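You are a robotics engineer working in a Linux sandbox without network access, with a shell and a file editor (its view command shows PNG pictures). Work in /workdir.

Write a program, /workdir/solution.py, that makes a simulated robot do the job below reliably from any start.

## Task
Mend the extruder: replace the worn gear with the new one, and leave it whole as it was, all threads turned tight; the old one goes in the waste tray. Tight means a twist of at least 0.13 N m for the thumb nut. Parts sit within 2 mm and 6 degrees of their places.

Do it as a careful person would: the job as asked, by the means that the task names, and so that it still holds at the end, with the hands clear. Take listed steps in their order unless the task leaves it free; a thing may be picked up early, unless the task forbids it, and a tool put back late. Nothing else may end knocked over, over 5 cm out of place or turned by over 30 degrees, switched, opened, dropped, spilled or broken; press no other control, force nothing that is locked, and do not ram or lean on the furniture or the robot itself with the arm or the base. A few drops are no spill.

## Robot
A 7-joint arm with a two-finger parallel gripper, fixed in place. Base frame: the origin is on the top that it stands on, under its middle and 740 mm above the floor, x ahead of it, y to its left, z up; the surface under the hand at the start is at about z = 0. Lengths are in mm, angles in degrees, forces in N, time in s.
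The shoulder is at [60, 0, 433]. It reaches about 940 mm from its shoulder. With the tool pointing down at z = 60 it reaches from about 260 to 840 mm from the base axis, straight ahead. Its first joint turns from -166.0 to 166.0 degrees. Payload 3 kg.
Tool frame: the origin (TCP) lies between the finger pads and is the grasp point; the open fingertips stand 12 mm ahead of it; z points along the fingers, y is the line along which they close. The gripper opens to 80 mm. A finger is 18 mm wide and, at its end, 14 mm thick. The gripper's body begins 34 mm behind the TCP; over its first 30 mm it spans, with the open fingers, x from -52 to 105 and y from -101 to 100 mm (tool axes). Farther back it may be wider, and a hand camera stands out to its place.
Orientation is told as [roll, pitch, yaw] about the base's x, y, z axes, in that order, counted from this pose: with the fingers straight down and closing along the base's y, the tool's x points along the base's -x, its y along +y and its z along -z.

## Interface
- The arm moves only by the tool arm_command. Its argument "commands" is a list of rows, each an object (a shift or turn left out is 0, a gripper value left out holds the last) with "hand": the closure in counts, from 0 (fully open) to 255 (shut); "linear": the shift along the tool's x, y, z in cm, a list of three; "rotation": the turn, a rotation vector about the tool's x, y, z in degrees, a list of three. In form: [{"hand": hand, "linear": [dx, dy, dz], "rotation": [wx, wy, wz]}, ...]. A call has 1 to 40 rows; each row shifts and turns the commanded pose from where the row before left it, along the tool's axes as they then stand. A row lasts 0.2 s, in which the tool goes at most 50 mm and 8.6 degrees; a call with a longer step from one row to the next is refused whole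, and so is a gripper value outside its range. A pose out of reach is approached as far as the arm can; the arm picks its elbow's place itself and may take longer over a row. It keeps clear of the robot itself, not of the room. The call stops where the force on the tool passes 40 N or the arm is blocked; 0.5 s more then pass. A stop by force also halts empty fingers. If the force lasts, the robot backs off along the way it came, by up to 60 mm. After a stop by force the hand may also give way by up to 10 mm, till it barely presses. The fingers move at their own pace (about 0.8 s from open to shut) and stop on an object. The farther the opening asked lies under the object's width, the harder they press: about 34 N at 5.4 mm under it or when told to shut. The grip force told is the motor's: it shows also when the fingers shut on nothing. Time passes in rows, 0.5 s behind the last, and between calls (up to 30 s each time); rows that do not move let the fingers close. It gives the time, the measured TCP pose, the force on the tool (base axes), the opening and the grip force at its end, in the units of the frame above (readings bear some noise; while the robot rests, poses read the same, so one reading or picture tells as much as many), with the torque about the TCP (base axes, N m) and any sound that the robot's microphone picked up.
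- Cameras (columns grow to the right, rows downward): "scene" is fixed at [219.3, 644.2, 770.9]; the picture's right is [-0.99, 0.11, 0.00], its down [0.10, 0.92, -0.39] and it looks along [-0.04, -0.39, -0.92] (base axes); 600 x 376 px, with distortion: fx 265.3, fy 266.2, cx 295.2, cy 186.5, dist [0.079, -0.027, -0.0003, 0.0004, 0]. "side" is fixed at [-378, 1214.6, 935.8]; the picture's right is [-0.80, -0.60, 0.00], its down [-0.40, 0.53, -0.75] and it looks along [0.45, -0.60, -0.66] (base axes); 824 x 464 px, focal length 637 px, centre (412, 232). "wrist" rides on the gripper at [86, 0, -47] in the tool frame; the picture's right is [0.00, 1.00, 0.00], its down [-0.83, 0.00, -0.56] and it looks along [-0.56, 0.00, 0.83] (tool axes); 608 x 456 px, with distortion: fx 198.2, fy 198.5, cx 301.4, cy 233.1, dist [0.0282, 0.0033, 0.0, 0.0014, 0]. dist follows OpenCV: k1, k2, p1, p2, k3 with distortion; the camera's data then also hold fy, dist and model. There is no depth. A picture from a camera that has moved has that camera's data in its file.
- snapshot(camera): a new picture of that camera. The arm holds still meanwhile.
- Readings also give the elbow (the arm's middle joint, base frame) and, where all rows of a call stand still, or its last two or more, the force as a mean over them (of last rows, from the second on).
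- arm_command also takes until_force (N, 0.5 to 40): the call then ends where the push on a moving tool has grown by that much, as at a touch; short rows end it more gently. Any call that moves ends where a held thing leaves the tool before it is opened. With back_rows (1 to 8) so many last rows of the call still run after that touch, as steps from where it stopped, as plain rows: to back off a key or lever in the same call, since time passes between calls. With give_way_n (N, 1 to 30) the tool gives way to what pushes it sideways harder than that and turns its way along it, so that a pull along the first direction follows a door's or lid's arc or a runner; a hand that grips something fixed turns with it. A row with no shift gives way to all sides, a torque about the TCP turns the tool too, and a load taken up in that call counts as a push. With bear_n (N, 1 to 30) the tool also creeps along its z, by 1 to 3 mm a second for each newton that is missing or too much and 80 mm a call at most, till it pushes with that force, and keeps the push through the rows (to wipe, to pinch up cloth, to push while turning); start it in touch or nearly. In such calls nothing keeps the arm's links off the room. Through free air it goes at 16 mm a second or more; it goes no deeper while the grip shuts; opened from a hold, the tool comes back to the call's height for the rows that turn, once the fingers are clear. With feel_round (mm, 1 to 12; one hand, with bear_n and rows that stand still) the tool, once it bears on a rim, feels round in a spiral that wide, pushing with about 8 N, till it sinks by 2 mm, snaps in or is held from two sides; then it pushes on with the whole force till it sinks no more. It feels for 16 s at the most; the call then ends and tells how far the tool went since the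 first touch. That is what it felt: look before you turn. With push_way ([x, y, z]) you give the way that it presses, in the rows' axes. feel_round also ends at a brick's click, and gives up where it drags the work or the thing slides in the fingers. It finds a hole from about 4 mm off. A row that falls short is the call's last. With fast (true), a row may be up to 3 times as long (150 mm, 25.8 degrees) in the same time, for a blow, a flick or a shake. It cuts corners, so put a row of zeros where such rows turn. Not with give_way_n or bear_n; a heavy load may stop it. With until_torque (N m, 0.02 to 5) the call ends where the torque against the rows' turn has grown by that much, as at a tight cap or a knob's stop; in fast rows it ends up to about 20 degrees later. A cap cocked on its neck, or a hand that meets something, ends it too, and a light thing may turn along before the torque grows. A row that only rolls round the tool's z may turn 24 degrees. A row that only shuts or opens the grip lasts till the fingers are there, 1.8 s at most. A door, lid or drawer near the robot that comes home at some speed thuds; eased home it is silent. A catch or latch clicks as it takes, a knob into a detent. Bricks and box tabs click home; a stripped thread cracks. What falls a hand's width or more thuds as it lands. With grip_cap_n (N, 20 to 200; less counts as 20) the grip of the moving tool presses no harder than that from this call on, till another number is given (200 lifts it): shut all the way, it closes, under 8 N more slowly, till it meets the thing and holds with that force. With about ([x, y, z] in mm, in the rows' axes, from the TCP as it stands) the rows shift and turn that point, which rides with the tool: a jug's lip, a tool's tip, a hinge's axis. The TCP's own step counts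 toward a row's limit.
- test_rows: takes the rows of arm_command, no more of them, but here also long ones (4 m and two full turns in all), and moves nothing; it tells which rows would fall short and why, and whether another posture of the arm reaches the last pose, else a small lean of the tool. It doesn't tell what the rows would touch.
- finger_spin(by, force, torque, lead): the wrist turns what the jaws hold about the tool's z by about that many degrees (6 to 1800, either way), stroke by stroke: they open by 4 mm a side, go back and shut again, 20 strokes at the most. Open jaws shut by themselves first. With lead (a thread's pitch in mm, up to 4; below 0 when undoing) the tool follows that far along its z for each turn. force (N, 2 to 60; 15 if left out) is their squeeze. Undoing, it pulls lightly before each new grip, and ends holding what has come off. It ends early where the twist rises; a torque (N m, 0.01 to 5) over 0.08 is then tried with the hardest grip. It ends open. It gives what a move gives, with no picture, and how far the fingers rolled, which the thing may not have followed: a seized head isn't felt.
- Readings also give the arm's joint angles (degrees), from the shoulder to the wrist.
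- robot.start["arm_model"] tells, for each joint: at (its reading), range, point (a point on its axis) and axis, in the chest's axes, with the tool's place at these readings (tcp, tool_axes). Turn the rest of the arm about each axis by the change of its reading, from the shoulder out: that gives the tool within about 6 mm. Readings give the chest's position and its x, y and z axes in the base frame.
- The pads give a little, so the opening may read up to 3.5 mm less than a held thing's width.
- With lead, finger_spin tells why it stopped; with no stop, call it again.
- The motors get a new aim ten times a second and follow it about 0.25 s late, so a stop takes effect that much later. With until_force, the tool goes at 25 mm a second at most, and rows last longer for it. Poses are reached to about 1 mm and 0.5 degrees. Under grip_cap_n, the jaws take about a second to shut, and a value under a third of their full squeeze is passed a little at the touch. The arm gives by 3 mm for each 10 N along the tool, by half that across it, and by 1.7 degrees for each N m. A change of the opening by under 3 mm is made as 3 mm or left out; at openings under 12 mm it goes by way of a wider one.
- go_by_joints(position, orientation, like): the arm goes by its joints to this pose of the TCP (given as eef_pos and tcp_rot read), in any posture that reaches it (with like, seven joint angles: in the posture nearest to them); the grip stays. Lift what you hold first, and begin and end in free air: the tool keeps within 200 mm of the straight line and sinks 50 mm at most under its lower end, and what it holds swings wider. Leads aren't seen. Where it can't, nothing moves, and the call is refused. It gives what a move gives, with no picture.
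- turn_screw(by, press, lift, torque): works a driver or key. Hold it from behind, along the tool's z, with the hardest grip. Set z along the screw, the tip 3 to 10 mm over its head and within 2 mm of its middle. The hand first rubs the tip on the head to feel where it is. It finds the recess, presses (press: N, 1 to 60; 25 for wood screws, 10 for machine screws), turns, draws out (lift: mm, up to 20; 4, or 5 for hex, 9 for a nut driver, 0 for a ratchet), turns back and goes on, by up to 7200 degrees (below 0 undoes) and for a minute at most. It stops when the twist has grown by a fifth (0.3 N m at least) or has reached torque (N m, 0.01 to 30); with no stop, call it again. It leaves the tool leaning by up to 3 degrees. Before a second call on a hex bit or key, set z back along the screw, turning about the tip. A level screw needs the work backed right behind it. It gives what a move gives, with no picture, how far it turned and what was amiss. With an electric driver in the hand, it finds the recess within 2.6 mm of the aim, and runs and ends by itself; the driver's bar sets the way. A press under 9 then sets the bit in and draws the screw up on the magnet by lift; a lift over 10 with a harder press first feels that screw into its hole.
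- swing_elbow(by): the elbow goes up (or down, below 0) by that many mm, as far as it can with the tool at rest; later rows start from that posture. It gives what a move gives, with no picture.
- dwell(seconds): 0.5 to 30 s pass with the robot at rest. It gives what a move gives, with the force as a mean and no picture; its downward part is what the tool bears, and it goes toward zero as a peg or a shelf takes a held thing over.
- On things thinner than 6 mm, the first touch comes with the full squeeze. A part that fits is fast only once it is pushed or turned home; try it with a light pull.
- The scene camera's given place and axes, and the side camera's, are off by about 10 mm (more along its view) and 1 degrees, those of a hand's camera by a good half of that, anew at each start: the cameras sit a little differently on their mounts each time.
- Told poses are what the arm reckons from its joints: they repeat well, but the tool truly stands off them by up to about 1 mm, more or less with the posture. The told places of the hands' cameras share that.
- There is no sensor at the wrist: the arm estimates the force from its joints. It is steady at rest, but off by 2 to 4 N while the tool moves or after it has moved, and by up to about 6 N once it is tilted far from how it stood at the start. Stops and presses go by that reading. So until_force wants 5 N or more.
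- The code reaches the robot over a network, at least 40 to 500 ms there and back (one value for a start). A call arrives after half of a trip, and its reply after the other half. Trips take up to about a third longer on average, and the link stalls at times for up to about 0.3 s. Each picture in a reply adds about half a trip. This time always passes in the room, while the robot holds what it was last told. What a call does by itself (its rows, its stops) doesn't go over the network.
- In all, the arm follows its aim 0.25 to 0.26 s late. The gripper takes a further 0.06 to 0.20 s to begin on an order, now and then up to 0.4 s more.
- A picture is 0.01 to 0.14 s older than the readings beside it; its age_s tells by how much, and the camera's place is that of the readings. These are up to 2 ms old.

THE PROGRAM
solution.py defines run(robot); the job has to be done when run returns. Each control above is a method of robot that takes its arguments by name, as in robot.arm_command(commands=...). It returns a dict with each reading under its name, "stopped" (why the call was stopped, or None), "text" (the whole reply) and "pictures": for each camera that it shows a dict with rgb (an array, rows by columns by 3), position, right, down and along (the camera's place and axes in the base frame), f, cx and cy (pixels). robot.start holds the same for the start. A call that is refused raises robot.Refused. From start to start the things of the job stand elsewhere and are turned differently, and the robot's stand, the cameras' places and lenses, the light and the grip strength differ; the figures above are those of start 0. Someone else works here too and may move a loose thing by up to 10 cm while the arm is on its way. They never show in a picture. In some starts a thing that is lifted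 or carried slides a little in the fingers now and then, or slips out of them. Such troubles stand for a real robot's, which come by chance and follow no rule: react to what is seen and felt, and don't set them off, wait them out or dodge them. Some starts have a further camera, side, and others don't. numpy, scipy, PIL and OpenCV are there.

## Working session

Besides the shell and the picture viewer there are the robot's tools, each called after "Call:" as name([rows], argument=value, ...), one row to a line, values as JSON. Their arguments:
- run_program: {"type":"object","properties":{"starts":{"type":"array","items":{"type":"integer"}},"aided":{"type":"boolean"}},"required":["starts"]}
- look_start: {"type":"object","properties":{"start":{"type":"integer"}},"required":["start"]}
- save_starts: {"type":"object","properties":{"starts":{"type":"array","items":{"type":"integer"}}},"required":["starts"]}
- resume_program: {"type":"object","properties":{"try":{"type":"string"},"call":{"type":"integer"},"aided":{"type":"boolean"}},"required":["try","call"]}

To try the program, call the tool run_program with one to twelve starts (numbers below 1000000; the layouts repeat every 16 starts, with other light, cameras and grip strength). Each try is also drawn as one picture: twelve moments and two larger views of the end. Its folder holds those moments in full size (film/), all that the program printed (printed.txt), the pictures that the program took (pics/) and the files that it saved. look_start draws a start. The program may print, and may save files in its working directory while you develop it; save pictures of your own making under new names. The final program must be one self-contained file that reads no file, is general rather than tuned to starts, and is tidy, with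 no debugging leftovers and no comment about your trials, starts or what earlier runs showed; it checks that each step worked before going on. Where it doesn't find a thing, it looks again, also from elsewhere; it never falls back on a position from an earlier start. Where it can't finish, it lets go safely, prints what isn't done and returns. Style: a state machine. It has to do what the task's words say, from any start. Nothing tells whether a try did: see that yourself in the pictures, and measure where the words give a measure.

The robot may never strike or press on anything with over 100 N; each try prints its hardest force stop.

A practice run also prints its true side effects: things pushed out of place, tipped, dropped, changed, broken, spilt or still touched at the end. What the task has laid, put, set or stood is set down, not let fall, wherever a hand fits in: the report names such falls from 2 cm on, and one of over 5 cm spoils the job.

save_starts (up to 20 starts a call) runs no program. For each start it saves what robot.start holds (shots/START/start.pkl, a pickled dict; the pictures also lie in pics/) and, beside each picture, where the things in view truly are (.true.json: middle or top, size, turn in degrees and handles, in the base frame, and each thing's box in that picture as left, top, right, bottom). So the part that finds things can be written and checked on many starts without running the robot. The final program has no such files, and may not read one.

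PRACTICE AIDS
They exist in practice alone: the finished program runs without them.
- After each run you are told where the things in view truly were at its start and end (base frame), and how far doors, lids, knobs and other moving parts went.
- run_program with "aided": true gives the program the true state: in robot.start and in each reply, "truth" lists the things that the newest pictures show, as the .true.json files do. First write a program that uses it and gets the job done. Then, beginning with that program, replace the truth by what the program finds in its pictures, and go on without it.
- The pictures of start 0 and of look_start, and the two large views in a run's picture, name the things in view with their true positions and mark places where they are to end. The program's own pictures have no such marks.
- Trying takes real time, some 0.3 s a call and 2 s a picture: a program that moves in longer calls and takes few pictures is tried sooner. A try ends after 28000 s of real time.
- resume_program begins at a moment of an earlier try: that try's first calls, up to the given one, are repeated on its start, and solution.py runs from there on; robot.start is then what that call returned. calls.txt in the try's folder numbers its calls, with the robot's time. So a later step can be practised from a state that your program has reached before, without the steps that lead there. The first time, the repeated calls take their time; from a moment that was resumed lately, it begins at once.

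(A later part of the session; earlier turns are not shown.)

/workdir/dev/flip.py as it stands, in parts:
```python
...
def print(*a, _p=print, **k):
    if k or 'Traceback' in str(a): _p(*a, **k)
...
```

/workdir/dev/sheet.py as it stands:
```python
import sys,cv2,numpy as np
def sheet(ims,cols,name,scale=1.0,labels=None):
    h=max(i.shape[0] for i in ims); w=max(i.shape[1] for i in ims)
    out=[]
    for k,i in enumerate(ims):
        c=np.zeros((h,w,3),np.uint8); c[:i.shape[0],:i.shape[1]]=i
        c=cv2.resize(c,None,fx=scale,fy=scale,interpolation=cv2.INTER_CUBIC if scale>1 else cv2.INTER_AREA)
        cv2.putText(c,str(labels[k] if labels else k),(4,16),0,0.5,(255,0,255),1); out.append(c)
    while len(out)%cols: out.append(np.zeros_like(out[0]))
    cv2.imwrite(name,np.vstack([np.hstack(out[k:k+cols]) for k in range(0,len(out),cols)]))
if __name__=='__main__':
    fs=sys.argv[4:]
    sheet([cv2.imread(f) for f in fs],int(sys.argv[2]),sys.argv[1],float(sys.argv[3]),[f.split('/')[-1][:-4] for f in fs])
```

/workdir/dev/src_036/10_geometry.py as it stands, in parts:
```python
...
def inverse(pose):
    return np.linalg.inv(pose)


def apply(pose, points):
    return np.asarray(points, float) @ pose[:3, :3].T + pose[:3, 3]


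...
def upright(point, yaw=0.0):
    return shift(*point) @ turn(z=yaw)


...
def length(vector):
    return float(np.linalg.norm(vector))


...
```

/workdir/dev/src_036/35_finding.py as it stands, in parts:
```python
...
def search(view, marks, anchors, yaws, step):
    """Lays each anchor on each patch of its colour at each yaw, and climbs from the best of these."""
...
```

Call:
run_program(starts=[1004,1005,1006,1007,1008,1009,1010,1011,1012,1013,1014,1015], aided=false)

```text
start 1004: the program ran to its end; ended at 1067 s after 264 calls; force stops 0; side effects: none; picture: runs/036_start1004/film.png
truly, at the start (base frame, mm): new gear middle [418.0, 108.0, 11.0], turned 21.0 degrees; gear cover middle [607.0, 206.0, 91.0], turned -135.0 degrees; thumb nut middle [654.0, 252.0, 102.0], turned -135.0 degrees; thumb nut middle [561.0, 159.0, 102.0], turned -135.0 degrees; feed knob middle [596.0, 194.0, 105.0], turned -135.0 degrees; worn gear middle [620.0, 219.0, 75.0], turned -128.0 degrees; scrap top [805.0, 361.0, 4.0], turned -135.0 degrees; leaflet middle [730.0, 2.0, 133.0], turned -147.0 degrees; geared extruder middle [604.0, 209.0, 53.0], turned -135.0 degrees
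truly, at the end (base frame, mm): new gear middle [620.0, 218.0, 75.0], turned 23.0 degrees; gear cover middle [607.0, 205.0, 91.0], turned -134.0 degrees; thumb nut middle [653.0, 252.0, 102.0], turned 37.0 degrees; thumb nut middle [561.0, 158.0, 102.0], turned 11.0 degrees; feed knob middle [596.0, 194.0, 105.0], turned -159.0 degrees; worn gear middle [793.0, 357.0, 15.0], turned -125.0 degrees; scrap top [804.0, 359.0, 4.0], turned -135.0 degrees; geared extruder middle [603.0, 209.0, 53.0], turned -135.0 degrees; leaflet middle [730.0, 2.0, 133.0], turned -147.0 degrees; waste tray middle [804.0, 359.0, 13.0], turned -135.0 degrees
The new gear is in, the extruder is together again and the worn gear is in the waste tray.

start 1005: the program ran to its end; ended at 1221 s after 270 calls; force stops 0; side effects: none; picture: runs/036_start1005/film.png
truly, at the start (base frame, mm): new gear middle [15.0, 309.0, 11.0], turned -81.0 degrees; gear cover middle [184.0, 525.0, 91.0], turned -90.0 degrees; thumb nut middle [184.0, 591.0, 102.0], turned -90.0 degrees; thumb nut middle [184.0, 459.0, 102.0], turned -90.0 degrees; feed knob middle [184.0, 509.0, 105.0], turned -90.0 degrees; worn gear middle [184.0, 543.0, 75.0], turned -82.0 degrees; scrap top [214.0, 775.0, 4.0], turned -90.0 degrees; geared extruder middle [179.0, 525.0, 53.0], turned -90.0 degrees; leaflet middle [419.0, 467.0, 133.0], turned -85.0 degrees
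truly, at the end (base frame, mm): new gear middle [182.0, 543.0, 75.0], turned 113.0 degrees; gear cover middle [182.0, 525.0, 91.0], turned -89.0 degrees; thumb nut middle [181.0, 590.0, 102.0], turned 37.0 degrees; thumb nut middle [183.0, 458.0, 102.0], turned 35.0 degrees; feed knob middle [182.0, 508.0, 105.0], turned -89.0 degrees; worn gear middle [213.0, 775.0, 15.0], turned -81.0 degrees; scrap top [214.0, 775.0, 4.0], turned -90.0 degrees; geared extruder middle [177.0, 524.0, 53.0], turned -89.0 degrees; leaflet middle [419.0, 467.0, 133.0], turned -85.0 degrees; waste tray middle [214.0, 775.0, 13.0], turned -90.0 degrees
The new gear is in, the extruder is together again and the worn gear is in the waste tray.

start 1006: the program ran to its end; ended at 1123 s after 264 calls; force stops 0; side effects: none; picture: runs/036_start1006/film.png
truly, at the start (base frame, mm): new gear middle [45.0, 305.0, 11.0], turned 1.0 degrees; gear cover middle [134.0, 475.0, 91.0], turned -90.0 degrees; thumb nut middle [134.0, 541.0, 102.0], turned -90.0 degrees; thumb nut middle [134.0, 409.0, 102.0], turned -90.0 degrees; feed knob middle [134.0, 459.0, 105.0], turned -90.0 degrees; worn gear middle [134.0, 493.0, 75.0], turned -83.0 degrees; scrap top [164.0, 725.0, 4.0], turned -90.0 degrees; geared extruder middle [129.0, 475.0, 53.0], turned -90.0 degrees; waste tray middle [164.0, 725.0, 13.0], turned -90.0 degrees; leaflet middle [356.0, 352.0, 133.0], turned -84.0 degrees
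truly, at the end (base frame, mm): new gear middle [133.0, 493.0, 75.0], turned -158.0 degrees; gear cover middle [134.0, 475.0, 91.0], turned -89.0 degrees; thumb nut middle [133.0, 541.0, 102.0], turned 47.0 degrees; thumb nut middle [134.0, 409.0, 102.0], turned 39.0 degrees; feed knob middle [134.0, 459.0, 105.0], turned -89.0 degrees; worn gear middle [164.0, 725.0, 15.0], turned -82.0 degrees; scrap top [164.0, 725.0, 4.0], turned -90.0 degrees; geared extruder middle [128.0, 475.0, 53.0], turned -90.0 degrees; leaflet middle [356.0, 352.0, 133.0], turned -84.0 degrees; waste tray middle [164.0, 725.0, 13.0], turned -90.0 degrees
The new gear is in, the extruder is together again and the worn gear is in the waste tray.

start 1007: the program ran to its end; ended at 1121 s after 271 calls; force stops 0; side effects: none; picture: runs/036_start1007/film.png
truly, at the start (base frame, mm): new gear middle [237.0, 298.0, 11.0], turned -71.0 degrees; gear cover middle [234.0, 475.0, 91.0], turned -90.0 degrees; thumb nut middle [234.0, 541.0, 102.0], turned -90.0 degrees; thumb nut middle [234.0, 409.0, 102.0], turned -90.0 degrees; feed knob middle [234.0, 459.0, 105.0], turned -90.0 degrees; worn gear middle [234.0, 493.0, 75.0], turned -82.0 degrees; scrap top [264.0, 725.0, 4.0], turned -90.0 degrees; geared extruder middle [229.0, 475.0, 53.0], turned -90.0 degrees; leaflet middle [451.0, 340.0, 133.0], turned -96.0 degrees
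truly, at the end (base frame, mm): new gear middle [232.0, 493.0, 75.0], turned -96.0 degrees; gear cover middle [232.0, 474.0, 91.0], turned -89.0 degrees; thumb nut middle [231.0, 541.0, 102.0], turned 47.0 degrees; thumb nut middle [233.0, 409.0, 102.0], turned 51.0 degrees; feed knob middle [232.0, 459.0, 105.0], turned -89.0 degrees; worn gear middle [264.0, 726.0, 15.0], turned -82.0 degrees; scrap top [264.0, 725.0, 4.0], turned -90.0 degrees; geared extruder middle [227.0, 475.0, 53.0], turned -89.0 degrees; leaflet middle [451.0, 340.0, 133.0], turned -96.0 degrees; waste tray middle [264.0, 725.0, 13.0], turned -90.0 degrees
The new gear is in, the extruder is together again and the worn gear is in the waste tray.

start 1008: the program ran to its end; ended at 1127 s after 260 calls; force stops 0; side effects: none; picture: runs/036_start1008/film.png
truly, at the start (base frame, mm): new gear middle [220.0, 251.0, 11.0], turned 8.0 degrees; gear cover middle [234.0, 525.0, 91.0], turned -90.0 degrees; thumb nut middle [234.0, 591.0, 102.0], turned -90.0 degrees; thumb nut middle [234.0, 459.0, 102.0], turned -90.0 degrees; feed knob middle [234.0, 509.0, 105.0], turned -90.0 degrees; worn gear middle [234.0, 543.0, 75.0], turned -82.0 degrees; scrap top [264.0, 775.0, 4.0], turned -90.0 degrees; geared extruder middle [229.0, 525.0, 53.0], turned -90.0 degrees; leaflet middle [463.0, 469.0, 133.0], turned -88.0 degrees
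truly, at the end (base frame, mm): new gear middle [233.0, 543.0, 75.0], turned 22.0 degrees; gear cover middle [233.0, 525.0, 91.0], turned -90.0 degrees; thumb nut middle [232.0, 591.0, 102.0], turned 52.0 degrees; thumb nut middle [233.0, 459.0, 102.0], turned 49.0 degrees; feed knob middle [233.0, 509.0, 105.0], turned -89.0 degrees; worn gear middle [263.0, 774.0, 15.0], turned -81.0 degrees; scrap top [264.0, 774.0, 4.0], turned -90.0 degrees; geared extruder middle [228.0, 525.0, 53.0], turned -90.0 degrees; leaflet middle [463.0, 469.0, 133.0], turned -88.0 degrees; waste tray middle [264.0, 774.0, 13.0], turned -90.0 degrees
The new gear is in, the extruder is together again and the worn gear is in the waste tray.

start 1009: the program ran to its end; ended at 1101 s after 265 calls; force stops 0; side effects: none; picture: runs/036_start1009/film.png
truly, at the start (base frame, mm): new gear middle [306.0, 122.0, 11.0], turned 108.0 degrees; gear cover middle [501.0, 170.0, 91.0], turned -135.0 degrees; thumb nut middle [548.0, 217.0, 102.0], turned -135.0 degrees; thumb nut middle [455.0, 124.0, 102.0], turned -135.0 degrees; feed knob middle [490.0, 159.0, 105.0], turned -135.0 degrees; worn gear middle [514.0, 183.0, 75.0], turned -128.0 degrees; scrap top [699.0, 326.0, 4.0], turned -135.0 degrees; geared extruder middle [498.0, 174.0, 53.0], turned -135.0 degrees; leaflet middle [611.0, -65.0, 133.0], turned -138.0 degrees; waste tray middle [699.0, 326.0, 13.0], turned -135.0 degrees
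truly, at the end (base frame, mm): new gear middle [514.0, 183.0, 75.0], turned 98.0 degrees; gear cover middle [501.0, 170.0, 91.0], turned -135.0 degrees; thumb nut middle [547.0, 217.0, 102.0], turned 2.0 degrees; thumb nut middle [454.0, 124.0, 102.0], turned -2.0 degrees; feed knob middle [489.0, 159.0, 105.0], turned -134.0 degrees; worn gear middle [700.0, 326.0, 15.0], turned -128.0 degrees; scrap top [699.0, 326.0, 4.0], turned -135.0 degrees; geared extruder middle [497.0, 174.0, 53.0], turned -135.0 degrees; leaflet middle [611.0, -65.0, 133.0], turned -138.0 degrees; waste tray middle [699.0, 326.0, 13.0], turned -135.0 degrees
The new gear is in, the extruder is together again and the worn gear is in the waste tray.

start 1010: the program ran to its end; ended at 1183 s after 261 calls; force stops 0; side effects: none; picture: runs/036_start1010/film.png
truly, at the start (base frame, mm): new gear middle [-1.0, 390.0, 11.0], turned 79.0 degrees; gear cover middle [184.0, 525.0, 91.0], turned -90.0 degrees; thumb nut middle [184.0, 591.0, 102.0], turned -90.0 degrees; thumb nut middle [184.0, 459.0, 102.0], turned -90.0 degrees; feed knob middle [184.0, 509.0, 105.0], turned -90.0 degrees; worn gear middle [184.0, 543.0, 75.0], turned -83.0 degrees; scrap top [214.0, 775.0, 4.0], turned -90.0 degrees; leaflet middle [385.0, 415.0, 133.0], turned -87.0 degrees; geared extruder middle [179.0, 525.0, 53.0], turned -90.0 degrees
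truly, at the end (base frame, mm): new gear middle [184.0, 543.0, 75.0], turned 82.0 degrees; gear cover middle [184.0, 524.0, 91.0], turned -90.0 degrees; thumb nut middle [183.0, 590.0, 102.0], turned 48.0 degrees; thumb nut middle [184.0, 458.0, 102.0], turned 19.0 degrees; feed knob middle [184.0, 508.0, 105.0], turned -89.0 degrees; worn gear middle [209.0, 753.0, 15.0], turned -82.0 degrees; scrap top [214.0, 775.0, 4.0], turned -90.0 degrees; geared extruder middle [179.0, 524.0, 53.0], turned -90.0 degrees; leaflet middle [385.0, 415.0, 133.0], turned -87.0 degrees; waste tray middle [214.0, 775.0, 13.0], turned -90.0 degrees
The new gear is in, the extruder is together again and the worn gear is in the waste tray.

start 1011: the program ran to its end; ended at 1173 s after 255 calls; force stops 0; side effects: none; picture: runs/036_start1011/film.png
truly, at the start (base frame, mm): new gear middle [138.0, 349.0, 11.0], turned -145.0 degrees; gear cover middle [134.0, 525.0, 91.0], turned -90.0 degrees; thumb nut middle [134.0, 591.0, 102.0], turned -90.0 degrees; thumb nut middle [134.0, 459.0, 102.0], turned -90.0 degrees; feed knob middle [134.0, 509.0, 105.0], turned -90.0 degrees; worn gear middle [134.0, 543.0, 75.0], turned -83.0 degrees; scrap top [164.0, 775.0, 4.0], turned -90.0 degrees; leaflet middle [380.0, 569.0, 133.0], turned -92.0 degrees; geared extruder middle [129.0, 525.0, 53.0], turned -90.0 degrees
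truly, at the end (base frame, mm): new gear middle [134.0, 542.0, 75.0], turned -128.0 degrees; gear cover middle [133.0, 524.0, 91.0], turned -89.0 degrees; thumb nut middle [133.0, 590.0, 102.0], turned 47.0 degrees; thumb nut middle [134.0, 458.0, 102.0], turned 56.0 degrees; feed knob middle [134.0, 508.0, 105.0], turned -89.0 degrees; worn gear middle [161.0, 759.0, 15.0], turned -82.0 degrees; scrap top [164.0, 775.0, 4.0], turned -90.0 degrees; geared extruder middle [128.0, 524.0, 53.0], turned -90.0 degrees; leaflet middle [380.0, 569.0, 133.0], turned -92.0 degrees; waste tray middle [164.0, 775.0, 13.0], turned -90.0 degrees
The new gear is in, the extruder is together again and the worn gear is in the waste tray.

start 1012: the program ran to its end; ended at 1078 s after 256 calls; force stops 0; side effects: none; picture: runs/036_start1012/film.png
truly, at the start (base frame, mm): new gear middle [327.0, 309.0, 11.0], turned -64.0 degrees; gear cover middle [284.0, 525.0, 91.0], turned -90.0 degrees; thumb nut middle [284.0, 591.0, 102.0], turned -90.0 degrees; thumb nut middle [284.0, 459.0, 102.0], turned -90.0 degrees; feed knob middle [284.0, 509.0, 105.0], turned -90.0 degrees; worn gear middle [284.0, 543.0, 75.0], turned -82.0 degrees; scrap top [314.0, 775.0, 4.0], turned -90.0 degrees; geared extruder middle [279.0, 525.0, 53.0], turned -90.0 degrees; leaflet middle [505.0, 408.0, 133.0], turned -89.0 degrees
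truly, at the end (base frame, mm): new gear middle [283.0, 542.0, 75.0], turned -113.0 degrees; gear cover middle [283.0, 525.0, 91.0], turned -90.0 degrees; thumb nut middle [282.0, 590.0, 102.0], turned 53.0 degrees; thumb nut middle [282.0, 458.0, 102.0], turned 56.0 degrees; feed knob middle [282.0, 508.0, 105.0], turned -90.0 degrees; worn gear middle [307.0, 758.0, 15.0], turned -82.0 degrees; scrap top [314.0, 775.0, 4.0], turned -90.0 degrees; geared extruder middle [277.0, 524.0, 53.0], turned -90.0 degrees; leaflet middle [505.0, 408.0, 133.0], turned -89.0 degrees; waste tray middle [314.0, 775.0, 13.0], turned -90.0 degrees
The new gear is in, the extruder is together again and the worn gear is in the waste tray.

start 1013: the program ran to its end; ended at 1166 s after 260 calls; force stops 0; side effects: none; picture: runs/036_start1013/film.png
truly, at the start (base frame, mm): new gear middle [285.0, 88.0, 11.0], turned 94.0 degrees; gear cover middle [466.0, 206.0, 91.0], turned -135.0 degrees; thumb nut middle [513.0, 252.0, 102.0], turned -135.0 degrees; thumb nut middle [419.0, 159.0, 102.0], turned -135.0 degrees; feed knob middle [455.0, 194.0, 105.0], turned -135.0 degrees; worn gear middle [479.0, 219.0, 75.0], turned -128.0 degrees; scrap top [664.0, 361.0, 4.0], turned -135.0 degrees
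truly, at the end (base frame, mm): new gear middle [477.0, 219.0, 75.0], turned 83.0 degrees; gear cover middle [464.0, 207.0, 91.0], turned -135.0 degrees; thumb nut middle [511.0, 253.0, 102.0], turned -21.0 degrees; thumb nut middle [417.0, 160.0, 102.0], turned 4.0 degrees; feed knob middle [453.0, 195.0, 105.0], turned -135.0 degrees; worn gear middle [663.0, 362.0, 15.0], turned -127.0 degrees; scrap top [664.0, 361.0, 4.0], turned -135.0 degrees; geared extruder middle [460.0, 210.0, 53.0], turned -135.0 degrees; leaflet middle [704.0, 62.0, 133.0], turned -136.0 degrees; waste tray middle [664.0, 361.0, 13.0], turned -135.0 degrees
The new gear is in, the extruder is together again and the worn gear is in the waste tray.

start 1014: the program ran to its end; ended at 1078 s after 261 calls; force stops 0; side effects: none; picture: runs/036_start1014/film.png
truly, at the start (base frame, mm): new gear middle [241.0, 253.0, 11.0], turned -33.0 degrees; gear cover middle [284.0, 475.0, 91.0], turned -90.0 degrees; thumb nut middle [284.0, 541.0, 102.0], turned -90.0 degrees; thumb nut middle [284.0, 409.0, 102.0], turned -90.0 degrees; feed knob middle [284.0, 459.0, 105.0], turned -90.0 degrees; worn gear middle [284.0, 493.0, 75.0], turned -83.0 degrees; scrap top [314.0, 725.0, 4.0], turned -90.0 degrees; geared extruder middle [279.0, 475.0, 53.0], turned -90.0 degrees; waste tray middle [314.0, 725.0, 13.0], turned -90.0 degrees; leaflet middle [523.0, 380.0, 133.0], turned -104.0 degrees
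truly, at the end (base frame, mm): new gear middle [283.0, 493.0, 75.0], turned -7.0 degrees; gear cover middle [283.0, 474.0, 91.0], turned -90.0 degrees; thumb nut middle [283.0, 540.0, 102.0], turned 56.0 degrees; thumb nut middle [283.0, 408.0, 102.0], turned 50.0 degrees; feed knob middle [283.0, 458.0, 105.0], turned -89.0 degrees; worn gear middle [314.0, 725.0, 15.0], turned -157.0 degrees; scrap top [314.0, 725.0, 4.0], turned -90.0 degrees; geared extruder middle [278.0, 474.0, 53.0], turned -90.0 degrees; leaflet middle [523.0, 380.0, 133.0], turned -104.0 degrees; waste tray middle [314.0, 725.0, 13.0], turned -90.0 degrees
The new gear is in, the extruder is together again and the worn gear is in the waste tray.

start 1015: the program ran to its end; ended at 1134 s after 258 calls; force stops 1, the hardest at 40 N; side effects: none; picture: runs/036_start1015/film.png
truly, at the start (base frame, mm): new gear middle [243.0, 357.0, 11.0], turned -107.0 degrees; gear cover middle [234.0, 525.0, 91.0], turned -90.0 degrees; thumb nut middle [234.0, 591.0, 102.0], turned -90.0 degrees; thumb nut middle [234.0, 459.0, 102.0], turned -90.0 degrees; feed knob middle [234.0, 509.0, 105.0], turned -90.0 degrees; worn gear middle [234.0, 543.0, 75.0], turned -82.0 degrees; scrap top [264.0, 775.0, 4.0], turned -90.0 degrees; geared extruder middle [229.0, 525.0, 53.0], turned -90.0 degrees
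truly, at the end (base frame, mm): new gear middle [233.0, 543.0, 75.0], turned -112.0 degrees; gear cover middle [233.0, 525.0, 91.0], turned -90.0 degrees; thumb nut middle [233.0, 590.0, 102.0], turned 52.0 degrees; thumb nut middle [233.0, 458.0, 102.0], turned 55.0 degrees; feed knob middle [233.0, 508.0, 105.0], turned -90.0 degrees; worn gear middle [263.0, 773.0, 15.0], turned -38.0 degrees; scrap top [264.0, 776.0, 4.0], turned -90.0 degrees; geared extruder middle [228.0, 524.0, 53.0], turned -90.0 degrees; leaflet middle [439.0, 432.0, 133.0], turned -93.0 degrees; waste tray middle [264.0, 776.0, 13.0], turned -90.0 degrees
The new gear is in, the extruder is together again and the worn gear is in the waste tray.
```

```bash
cd /workdir/dev; cat > t47.py <<'E'
from lib import *
import re,sys
for run in sys.argv[1:]:
    first=None; state=''; out=[]; last=None
    for l in open(f'/workdir/runs/{run}/log.txt'):
        if l.startswith('== ') and 'CHOOSE' not in l: state=l.split()[1][:4]+'-'+l.split()[-1][:3]
        m=re.search(r'(track|calibrated) \[(.*?)\] (\S+) (\S+)',l)
        if m:
            p=np.array(m[2].split(),float); 
            if first is None: first=upright(p,float(m[3]))
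            q=apply(inverse(first),p)
            if last is None or length((q-last)[:2])>0.3: out.append(f'{state}({q[0]:.1f},{q[1]:.1f})'); last=q
    print(run,*out)
E
python3 t47.py 035_start110 035_start210 035_start220 035_start227 029_start109; grep -h "STOP" ../runs/035*/log.txt | grep -v "changed by as much" | sed 's/.*STOP//' | cut -c1-70 | sed 's/row [0-9]*/row/' | sort | uniq -c
```

```text
035_start110 SURV-SUR(-0.0,0.0) TAKE-nut(-0.0,0.3) UNSC-nut(0.4,-0.0) UNSC-nut(0.1,0.3) TAKE-nut(-0.3,-0.5) UNSC-nut(0.3,-0.4) UNSC-nut(0.4,-0.7) TAKE-cov(-0.0,-0.3) TAKE-gea(-0.1,-0.6) LINE-cov(0.3,-0.6) PUSH-cov(-0.2,-0.4) LINE-nut(0.2,0.3) LINE-nut(-0.1,0.1) SCRE-nut(0.4,-0.3) TIGH-nut(0.6,-0.1) LINE-nut(0.1,-0.7) SCRE-nut(0.5,-0.9) SCRE-nut(0.2,-1.0) LINE-kno(0.2,-0.7) INSP-INS(0.5,-0.9)
035_start210 SURV-SUR(0.0,0.0) TAKE-kno(0.3,-0.1) TAKE-nut(-0.0,0.2) UNSC-nut(0.4,-0.4) TAKE-nut(0.2,-0.1) UNSC-nut(0.1,-0.8) TAKE-gea(-0.0,-0.3) LINE-gea(0.0,-0.6) LINE-gea(0.1,-0.3) LINE-cov(0.2,-0.7) PUSH-cov(0.4,-0.2) LINE-nut(0.4,-0.5) LINE-nut(-0.0,-0.8) SCRE-nut(0.3,-0.7) SCRE-nut(0.8,-0.7) SCRE-nut(1.0,-0.3) LINE-nut(0.9,-0.6) SCRE-nut(0.9,-1.2) PUSH-kno(1.2,-1.5) INSP-INS(0.9,-1.3)
035_start220 SURV-SUR(-0.0,0.0) TAKE-kno(0.3,-0.1) TAKE-nut(-0.0,0.0) UNSC-nut(0.8,-0.4) UNSC-nut(0.6,-0.6) LINE-cov(0.1,-0.3) LINE-nut(0.3,-0.6) LINE-nut(0.1,-0.3) SCRE-nut(0.5,-0.4) TIGH-nut(0.9,-0.2) LINE-nut(0.2,-0.3) SCRE-nut(0.9,-0.5) LINE-kno(1.3,-0.7) PUSH-kno(1.0,-0.5)
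035_start227 SURV-SUR(-0.0,0.0) UNSC-nut(-0.0,-0.4) TAKE-nut(0.1,0.2) UNSC-nut(-0.0,-0.2) TAKE-cov(0.6,-0.2) TAKE-gea(0.1,-0.3) LINE-gea(0.4,-0.5) LINE-nut(0.6,-0.2) LINE-nut(0.3,-0.2) SCRE-nut(0.7,-0.3) SCRE-nut(1.3,-0.1) LINE-nut(1.0,-0.2) SCRE-nut(1.2,-0.5) LINE-kno(1.3,-1.0)
029_start109 SURV-SUR(0.0,0.0) UNSC-nut(0.5,0.5) TAKE-nut(-0.1,-0.4) UNSC-nut(0.9,-0.2) UNSC-nut(0.6,-0.5) TAKE-cov(0.2,-0.9) LINE-gea(-0.1,-0.7) LINE-cov(0.5,-0.9) LINE-cov(0.3,-0.4) LINE-nut(-0.2,-0.4) SCRE-nut(0.3,-0.4) SCRE-nut(0.8,-0.2) LINE-nut(0.1,-1.2) LINE-nut(0.4,-1.1) SCRE-nut(0.0,-1.4) SCRE-nut(-0.2,-1.7) SCRE-nut(0.8,-1.2) LINE-kno(0.3,-1.3)
      1  it has come off its thread and is still held {'fingers rolled': -380.
      5  it has come off its thread and is still held {'fingers rolled': -390.
      4  it has come off its thread and is still held {'fingers rolled': -400.
      2  it has come off its thread and is still held {'fingers rolled': -410.
      7  stopped in row: it sank and bears again, or is held from t {'the to
      1  stopped in row: the held thing left the tool; the command  nut[(-5
      1  stopped in row: the held thing left the tool; the commande  cover[(
      1  stopped in row: the held thing left the tool; the commande  knob[(-
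      1  stopped in row: the held thing left the tool; the commande  knob[(8
      1  stopped in row: the held thing left the tool; the commande {'heard'
     12  the twist at the wrist rose to the torque asked for {'fingers rolled'
```

```bash
cd /workdir; awk '/== PUSH_HOME feed/{c++} c>=1' runs/035_start210/log.txt | head -16 | cut -c1-220; for r in runs/035*; do awk '/== PUSH_HOME feed/{c++} c>=1' $r/log.txt | head -9 | grep -o ' F [-0-9. ]*Tz\|rise [0-9.]*' | tr '\n' ' '; echo; done
```

```text
== PUSH_HOME feed knob
    rise 13.1
#258 arm 14 7.0 t1071 p 182.6 507.4 118.3 r -0.4 -0.2 90.4 F 0.5 1.2 0.8 Tz -0.2 w 25.2 30.3 J 57 32 16 -25 20 E 338 STOP stopped in row 6: the force on the tool changed by as much a  knob[(182,509,113,-90,0)]
    rise 8.5
#259 look 
    held feed knob [-0.43  0.09 13.86] lean [0.4 0.2] yaw 179.9 0.91
    rise 8.5
#260 arm 3 10 4 t1074 p 182.6 507.2 110.7 r -0.3 -0.3 90.5 F 1.1 0.2 3.2 Tz -0.04 w 25.2 29.7 J 57 33 15 -26 19 E 339 STOP stopped in row 3: it sank and bears again, or is held from t {'the tool went since the first touc
    rise 0.9
    rise 0.9
#261 arm 10 24 t1077 p 182.7 506.9 109.6 r -0.3 -0.3 90.5 F 1.2 1.0 0.4 Tz -0.04 w 25.2 29.8 J 57 33 15 -26 19 E 339 STOP stopped in row 8: the force on the tool changed by as much a {'heard': 'snap'} knob[(183,508,105,-
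    rise 0.0
    rise 0.0
#262 arm 3 t1078 p 182.7 506.8 109.6 r -0.4 -0.3 90.4 F 1.3 0.8 0.5 Tz -0.04 w 47.0 0.1 J 57 33 15 -26 19 E 339   
#263 arm 5 t1080 p 182.3 506.4 150.0 r -0.4 -0.3 90.4 F 1.5 -0.4 -1.2 Tz -0.3 w 47.0 0.0 J 54 27 19 -23 23 E 330   
#264 look 
rise 11.8  F 0.3 0.0 1.0 Tz rise 8.3 rise 8.4  F -0.5 0.0 0.5 Tz rise 1.3 
rise 13.1  F 0.5 1.2 0.8 Tz rise 8.5 rise 8.5  F 1.1 0.2 3.2 Tz rise 0.9 
rise 12.5  F 0.3 0.5 0.3 Tz rise 1.2 rise 1.2 rise 1.2 rise 1.2  F 0.1 0.4 0.6 Tz rise 0.0 
rise 11.8  F -1.2 1.8 0.1 Tz rise 0.9 rise 0.9 rise 0.9 rise 0.9  F -0.6 1.4 -0.4 Tz rise 0.0 
rise 13.0  F 0.6 -2.5 1.5 Tz rise 1.3 rise 1.3 rise 1.3 rise 1.3  F -0.2 -2.6 -0.1 Tz rise 0.0 
rise 12.5  F 2.8 0.4 2.7 Tz rise 1.3 rise 1.3 rise 1.3 rise 1.3  F -0.8 -10.6 21.8 Tz rise 0.0 
```

```bash
cd /workdir && cmp solution.py dev/solution_036.py && echo same && wc -l solution.py && grep -nE "open\(|np\.load|imwrite|imread|pickle|truth" solution.py | head -20
```

```text
same
1965 solution.py
```

Call:
run_program(starts=[1016,1017,1018,1019])

```text
start 1016: the program ran to its end; ended at 1134 s after 268 calls; force stops 0; side effects: none; picture: runs/037_start1016/film.png
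truly, at the start (base frame, mm): new gear middle [353.0, 292.0, 11.0], turned 62.0 degrees; gear cover middle [284.0, 475.0, 91.0], turned -90.0 degrees; thumb nut middle [284.0, 541.0, 102.0], turned -90.0 degrees; thumb nut middle [284.0, 409.0, 102.0], turned -90.0 degrees; feed knob middle [284.0, 459.0, 105.0], turned -90.0 degrees; worn gear middle [284.0, 493.0, 75.0], turned -83.0 degrees; scrap top [314.0, 725.0, 4.0], turned -90.0 degrees; geared extruder middle [279.0, 475.0, 53.0], turned -90.0 degrees; leaflet middle [547.0, 478.0, 133.0], turned -82.0 degrees; waste tray middle [314.0, 725.0, 13.0], turned -90.0 degrees
truly, at the end (base frame, mm): new gear middle [283.0, 492.0, 75.0], turned 67.0 degrees; gear cover middle [283.0, 475.0, 91.0], turned -90.0 degrees; thumb nut middle [283.0, 540.0, 102.0], turned 51.0 degrees; thumb nut middle [282.0, 408.0, 102.0], turned 52.0 degrees; feed knob middle [282.0, 458.0, 105.0], turned -90.0 degrees; worn gear middle [310.0, 717.0, 15.0], turned -82.0 degrees; scrap top [314.0, 725.0, 4.0], turned -90.0 degrees; geared extruder middle [277.0, 474.0, 53.0], turned -90.0 degrees; leaflet middle [547.0, 478.0, 133.0], turned -82.0 degrees; waste tray middle [314.0, 725.0, 13.0], turned -90.0 degrees
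The new gear is in, the extruder is together again and the worn gear is in the waste tray.

start 1017: the program ran to its end; ended at 1095 s after 265 calls; force stops 0; side effects: none; picture: runs/037_start1017/film.png
truly, at the start (base frame, mm): new gear middle [184.0, 315.0, 11.0], turned -89.0 degrees; gear cover middle [234.0, 475.0, 91.0], turned -90.0 degrees; thumb nut middle [234.0, 541.0, 102.0], turned -90.0 degrees; thumb nut middle [234.0, 409.0, 102.0], turned -90.0 degrees; feed knob middle [234.0, 459.0, 105.0], turned -90.0 degrees; worn gear middle [234.0, 493.0, 75.0], turned -83.0 degrees; scrap top [264.0, 725.0, 4.0], turned -90.0 degrees; geared extruder middle [229.0, 475.0, 53.0], turned -90.0 degrees; leaflet middle [468.0, 365.0, 133.0], turned -91.0 degrees
truly, at the end (base frame, mm): new gear middle [233.0, 493.0, 75.0], turned -83.0 degrees; gear cover middle [234.0, 475.0, 91.0], turned -90.0 degrees; thumb nut middle [233.0, 540.0, 102.0], turned 45.0 degrees; thumb nut middle [234.0, 408.0, 102.0], turned 17.0 degrees; feed knob middle [234.0, 458.0, 105.0], turned -89.0 degrees; worn gear middle [265.0, 725.0, 15.0], turned -82.0 degrees; scrap top [264.0, 725.0, 4.0], turned -90.0 degrees; geared extruder middle [228.0, 474.0, 53.0], turned -90.0 degrees; leaflet middle [468.0, 365.0, 133.0], turned -91.0 degrees; waste tray middle [264.0, 725.0, 13.0], turned -90.0 degrees
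The new gear is in, the extruder is together again and the worn gear is in the waste tray.

start 1018: the program ran to its end; ended at 1100 s after 261 calls; force stops 0; side effects: none; picture: runs/037_start1018/film.png
truly, at the start (base frame, mm): new gear middle [143.0, 321.0, 11.0], turned 127.0 degrees; gear cover middle [184.0, 525.0, 91.0], turned -90.0 degrees; thumb nut middle [184.0, 591.0, 102.0], turned -90.0 degrees; thumb nut middle [184.0, 459.0, 102.0], turned -90.0 degrees; feed knob middle [184.0, 509.0, 105.0], turned -90.0 degrees; worn gear middle [184.0, 543.0, 75.0], turned -82.0 degrees; scrap top [214.0, 775.0, 4.0], turned -90.0 degrees; geared extruder middle [179.0, 525.0, 53.0], turned -90.0 degrees
truly, at the end (base frame, mm): new gear middle [182.0, 543.0, 75.0], turned 98.0 degrees; gear cover middle [183.0, 525.0, 91.0], turned -90.0 degrees; thumb nut middle [182.0, 590.0, 102.0], turned 52.0 degrees; thumb nut middle [183.0, 458.0, 102.0], turned 55.0 degrees; feed knob middle [182.0, 508.0, 105.0], turned -89.0 degrees; worn gear middle [213.0, 773.0, 15.0], turned -80.0 degrees; scrap top [214.0, 774.0, 4.0], turned -90.0 degrees; geared extruder middle [177.0, 524.0, 53.0], turned -90.0 degrees; leaflet middle [412.0, 480.0, 133.0], turned -101.0 degrees; waste tray middle [214.0, 774.0, 13.0], turned -90.0 degrees
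The new gear is in, the extruder is together again and the worn gear is in the waste tray.

start 1019: the program ran to its end; ended at 1127 s after 258 calls; force stops 0; side effects: none; picture: runs/037_start1019/film.png
truly, at the start (base frame, mm): new gear middle [142.0, 385.0, 11.0], turned -154.0 degrees; gear cover middle [284.0, 475.0, 91.0], turned -90.0 degrees; thumb nut middle [284.0, 541.0, 102.0], turned -90.0 degrees; thumb nut middle [284.0, 409.0, 102.0], turned -90.0 degrees; feed knob middle [284.0, 459.0, 105.0], turned -90.0 degrees; worn gear middle [284.0, 493.0, 75.0], turned -82.0 degrees; scrap top [314.0, 725.0, 4.0], turned -90.0 degrees; geared extruder middle [279.0, 475.0, 53.0], turned -90.0 degrees
truly, at the end (base frame, mm): new gear middle [283.0, 492.0, 75.0], turned -157.0 degrees; gear cover middle [283.0, 475.0, 91.0], turned -90.0 degrees; thumb nut middle [283.0, 540.0, 102.0], turned 42.0 degrees; thumb nut middle [283.0, 408.0, 102.0], turned 55.0 degrees; feed knob middle [283.0, 458.0, 105.0], turned -90.0 degrees; worn gear middle [310.0, 716.0, 15.0], turned -82.0 degrees; scrap top [314.0, 725.0, 4.0], turned -90.0 degrees; geared extruder middle [278.0, 474.0, 53.0], turned -90.0 degrees; leaflet middle [526.0, 551.0, 133.0], turned -95.0 degrees; waste tray middle [314.0, 725.0, 13.0], turned -90.0 degrees
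The new gear is in, the extruder is together again and the worn gear is in the waste tray.
```

View /workdir/runs/037_start1018/film.png

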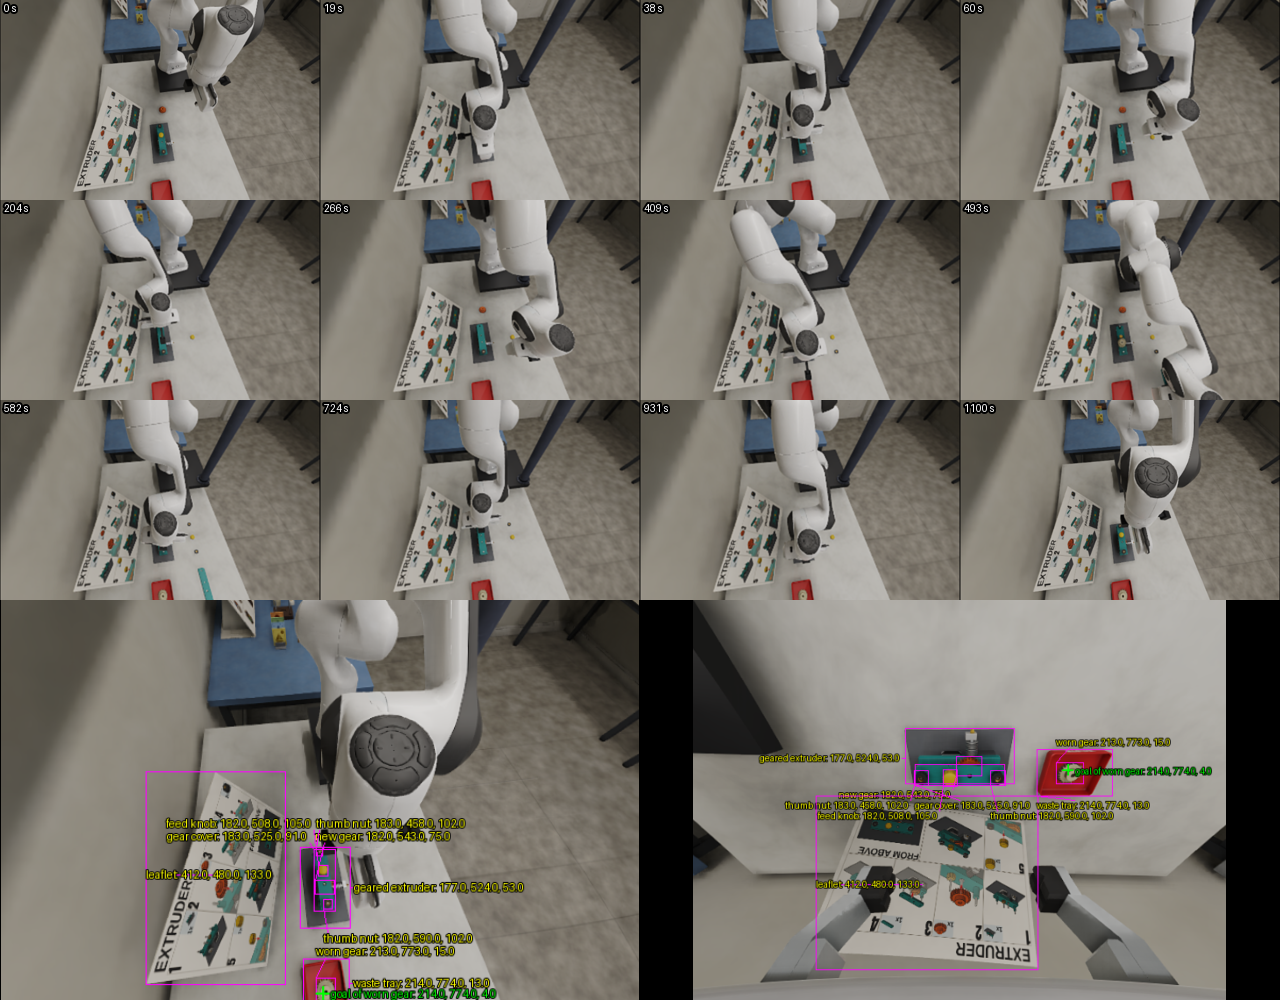

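```bash
cd /workdir && for d in runs/036_* runs/037_*; do echo "== $d: $(cat $d/printed.txt | tr '\n' '|' | cut -c1-220)"; done; ls runs/036_start1015; sed -n 1,8p runs/036_start1015/calls.txt | cut -c1-240; grep -n -i -E "stop|force" runs/036_start1015/calls.txt | cut -c1-200 | head -20; grep -n -i -E "TIGHT" solution.py | head -20
```

```text
== runs/036_start1004: The new gear is in, the extruder is together again and the worn gear is in the waste tray.|
== runs/036_start1005: The new gear is in, the extruder is together again and the worn gear is in the waste tray.|
== runs/036_start1006: The new gear is in, the extruder is together again and the worn gear is in the waste tray.|
== runs/036_start1007: The new gear is in, the extruder is together again and the worn gear is in the waste tray.|
== runs/036_start1008: The new gear is in, the extruder is together again and the worn gear is in the waste tray.|
== runs/036_start1009: The new gear is in, the extruder is together again and the worn gear is in the waste tray.|
== runs/036_start1010: The new gear is in, the extruder is together again and the worn gear is in the waste tray.|
== runs/036_start1011: The new gear is in, the extruder is together again and the worn gear is in the waste tray.|
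== runs/036_start1012: The new gear is in, the extruder is together again and the worn gear is in the waste tray.|
== runs/036_start1013: The new gear is in, the extruder is together again and the worn gear is in the waste tray.|
== runs/036_start1014: The new gear is in, the extruder is together again and the worn gear is in the waste tray.|
== runs/036_start1015: The new gear is in, the extruder is together again and the worn gear is in the waste tray.|
== runs/037_start1016: The new gear is in, the extruder is together again and the worn gear is in the waste tray.|
== runs/037_start1017: The new gear is in, the extruder is together again and the worn gear is in the waste tray.|
== runs/037_start1018: The new gear is in, the extruder is together again and the worn gear is in the waste tray.|
== runs/037_start1019: The new gear is in, the extruder is together again and the worn gear is in the waste tray.|
calls.txt
film
film.png
pics
printed.txt
solution.py
1 1.5 s arm_command
2 3.2 s arm_command
3 5.0 s go_by_joints
4 6.8 s arm_command
5 10.1 s arm_command
6 10.4 s snapshot
7 13.4 s arm_command
8 13.7 s snapshot
4:goes to the waste tray, and the new gear and the other parts go back on, the nuts turned tight.
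1557:    TIGHTEN = auto()
1569:TIGHT = 0.2             # N m; the 0.13 that is asked for, and the reading's noise
1570:TIGHT_ENOUGH = 0.28
1891:            stopped = self.spin(nut, 900, torque=TIGHT)
1894:                return State.TIGHTEN
1897:    def tighten(self):
1910:        while arm.holds(nut) and len(twists) < 15 and (len(twists) < 6 or sorted(twists)[-2] < TIGHT_ENOUGH):
1913:        if max(twists) < TIGHT:
1914:            raise Setback("the thumb nut is not tight yet")
```

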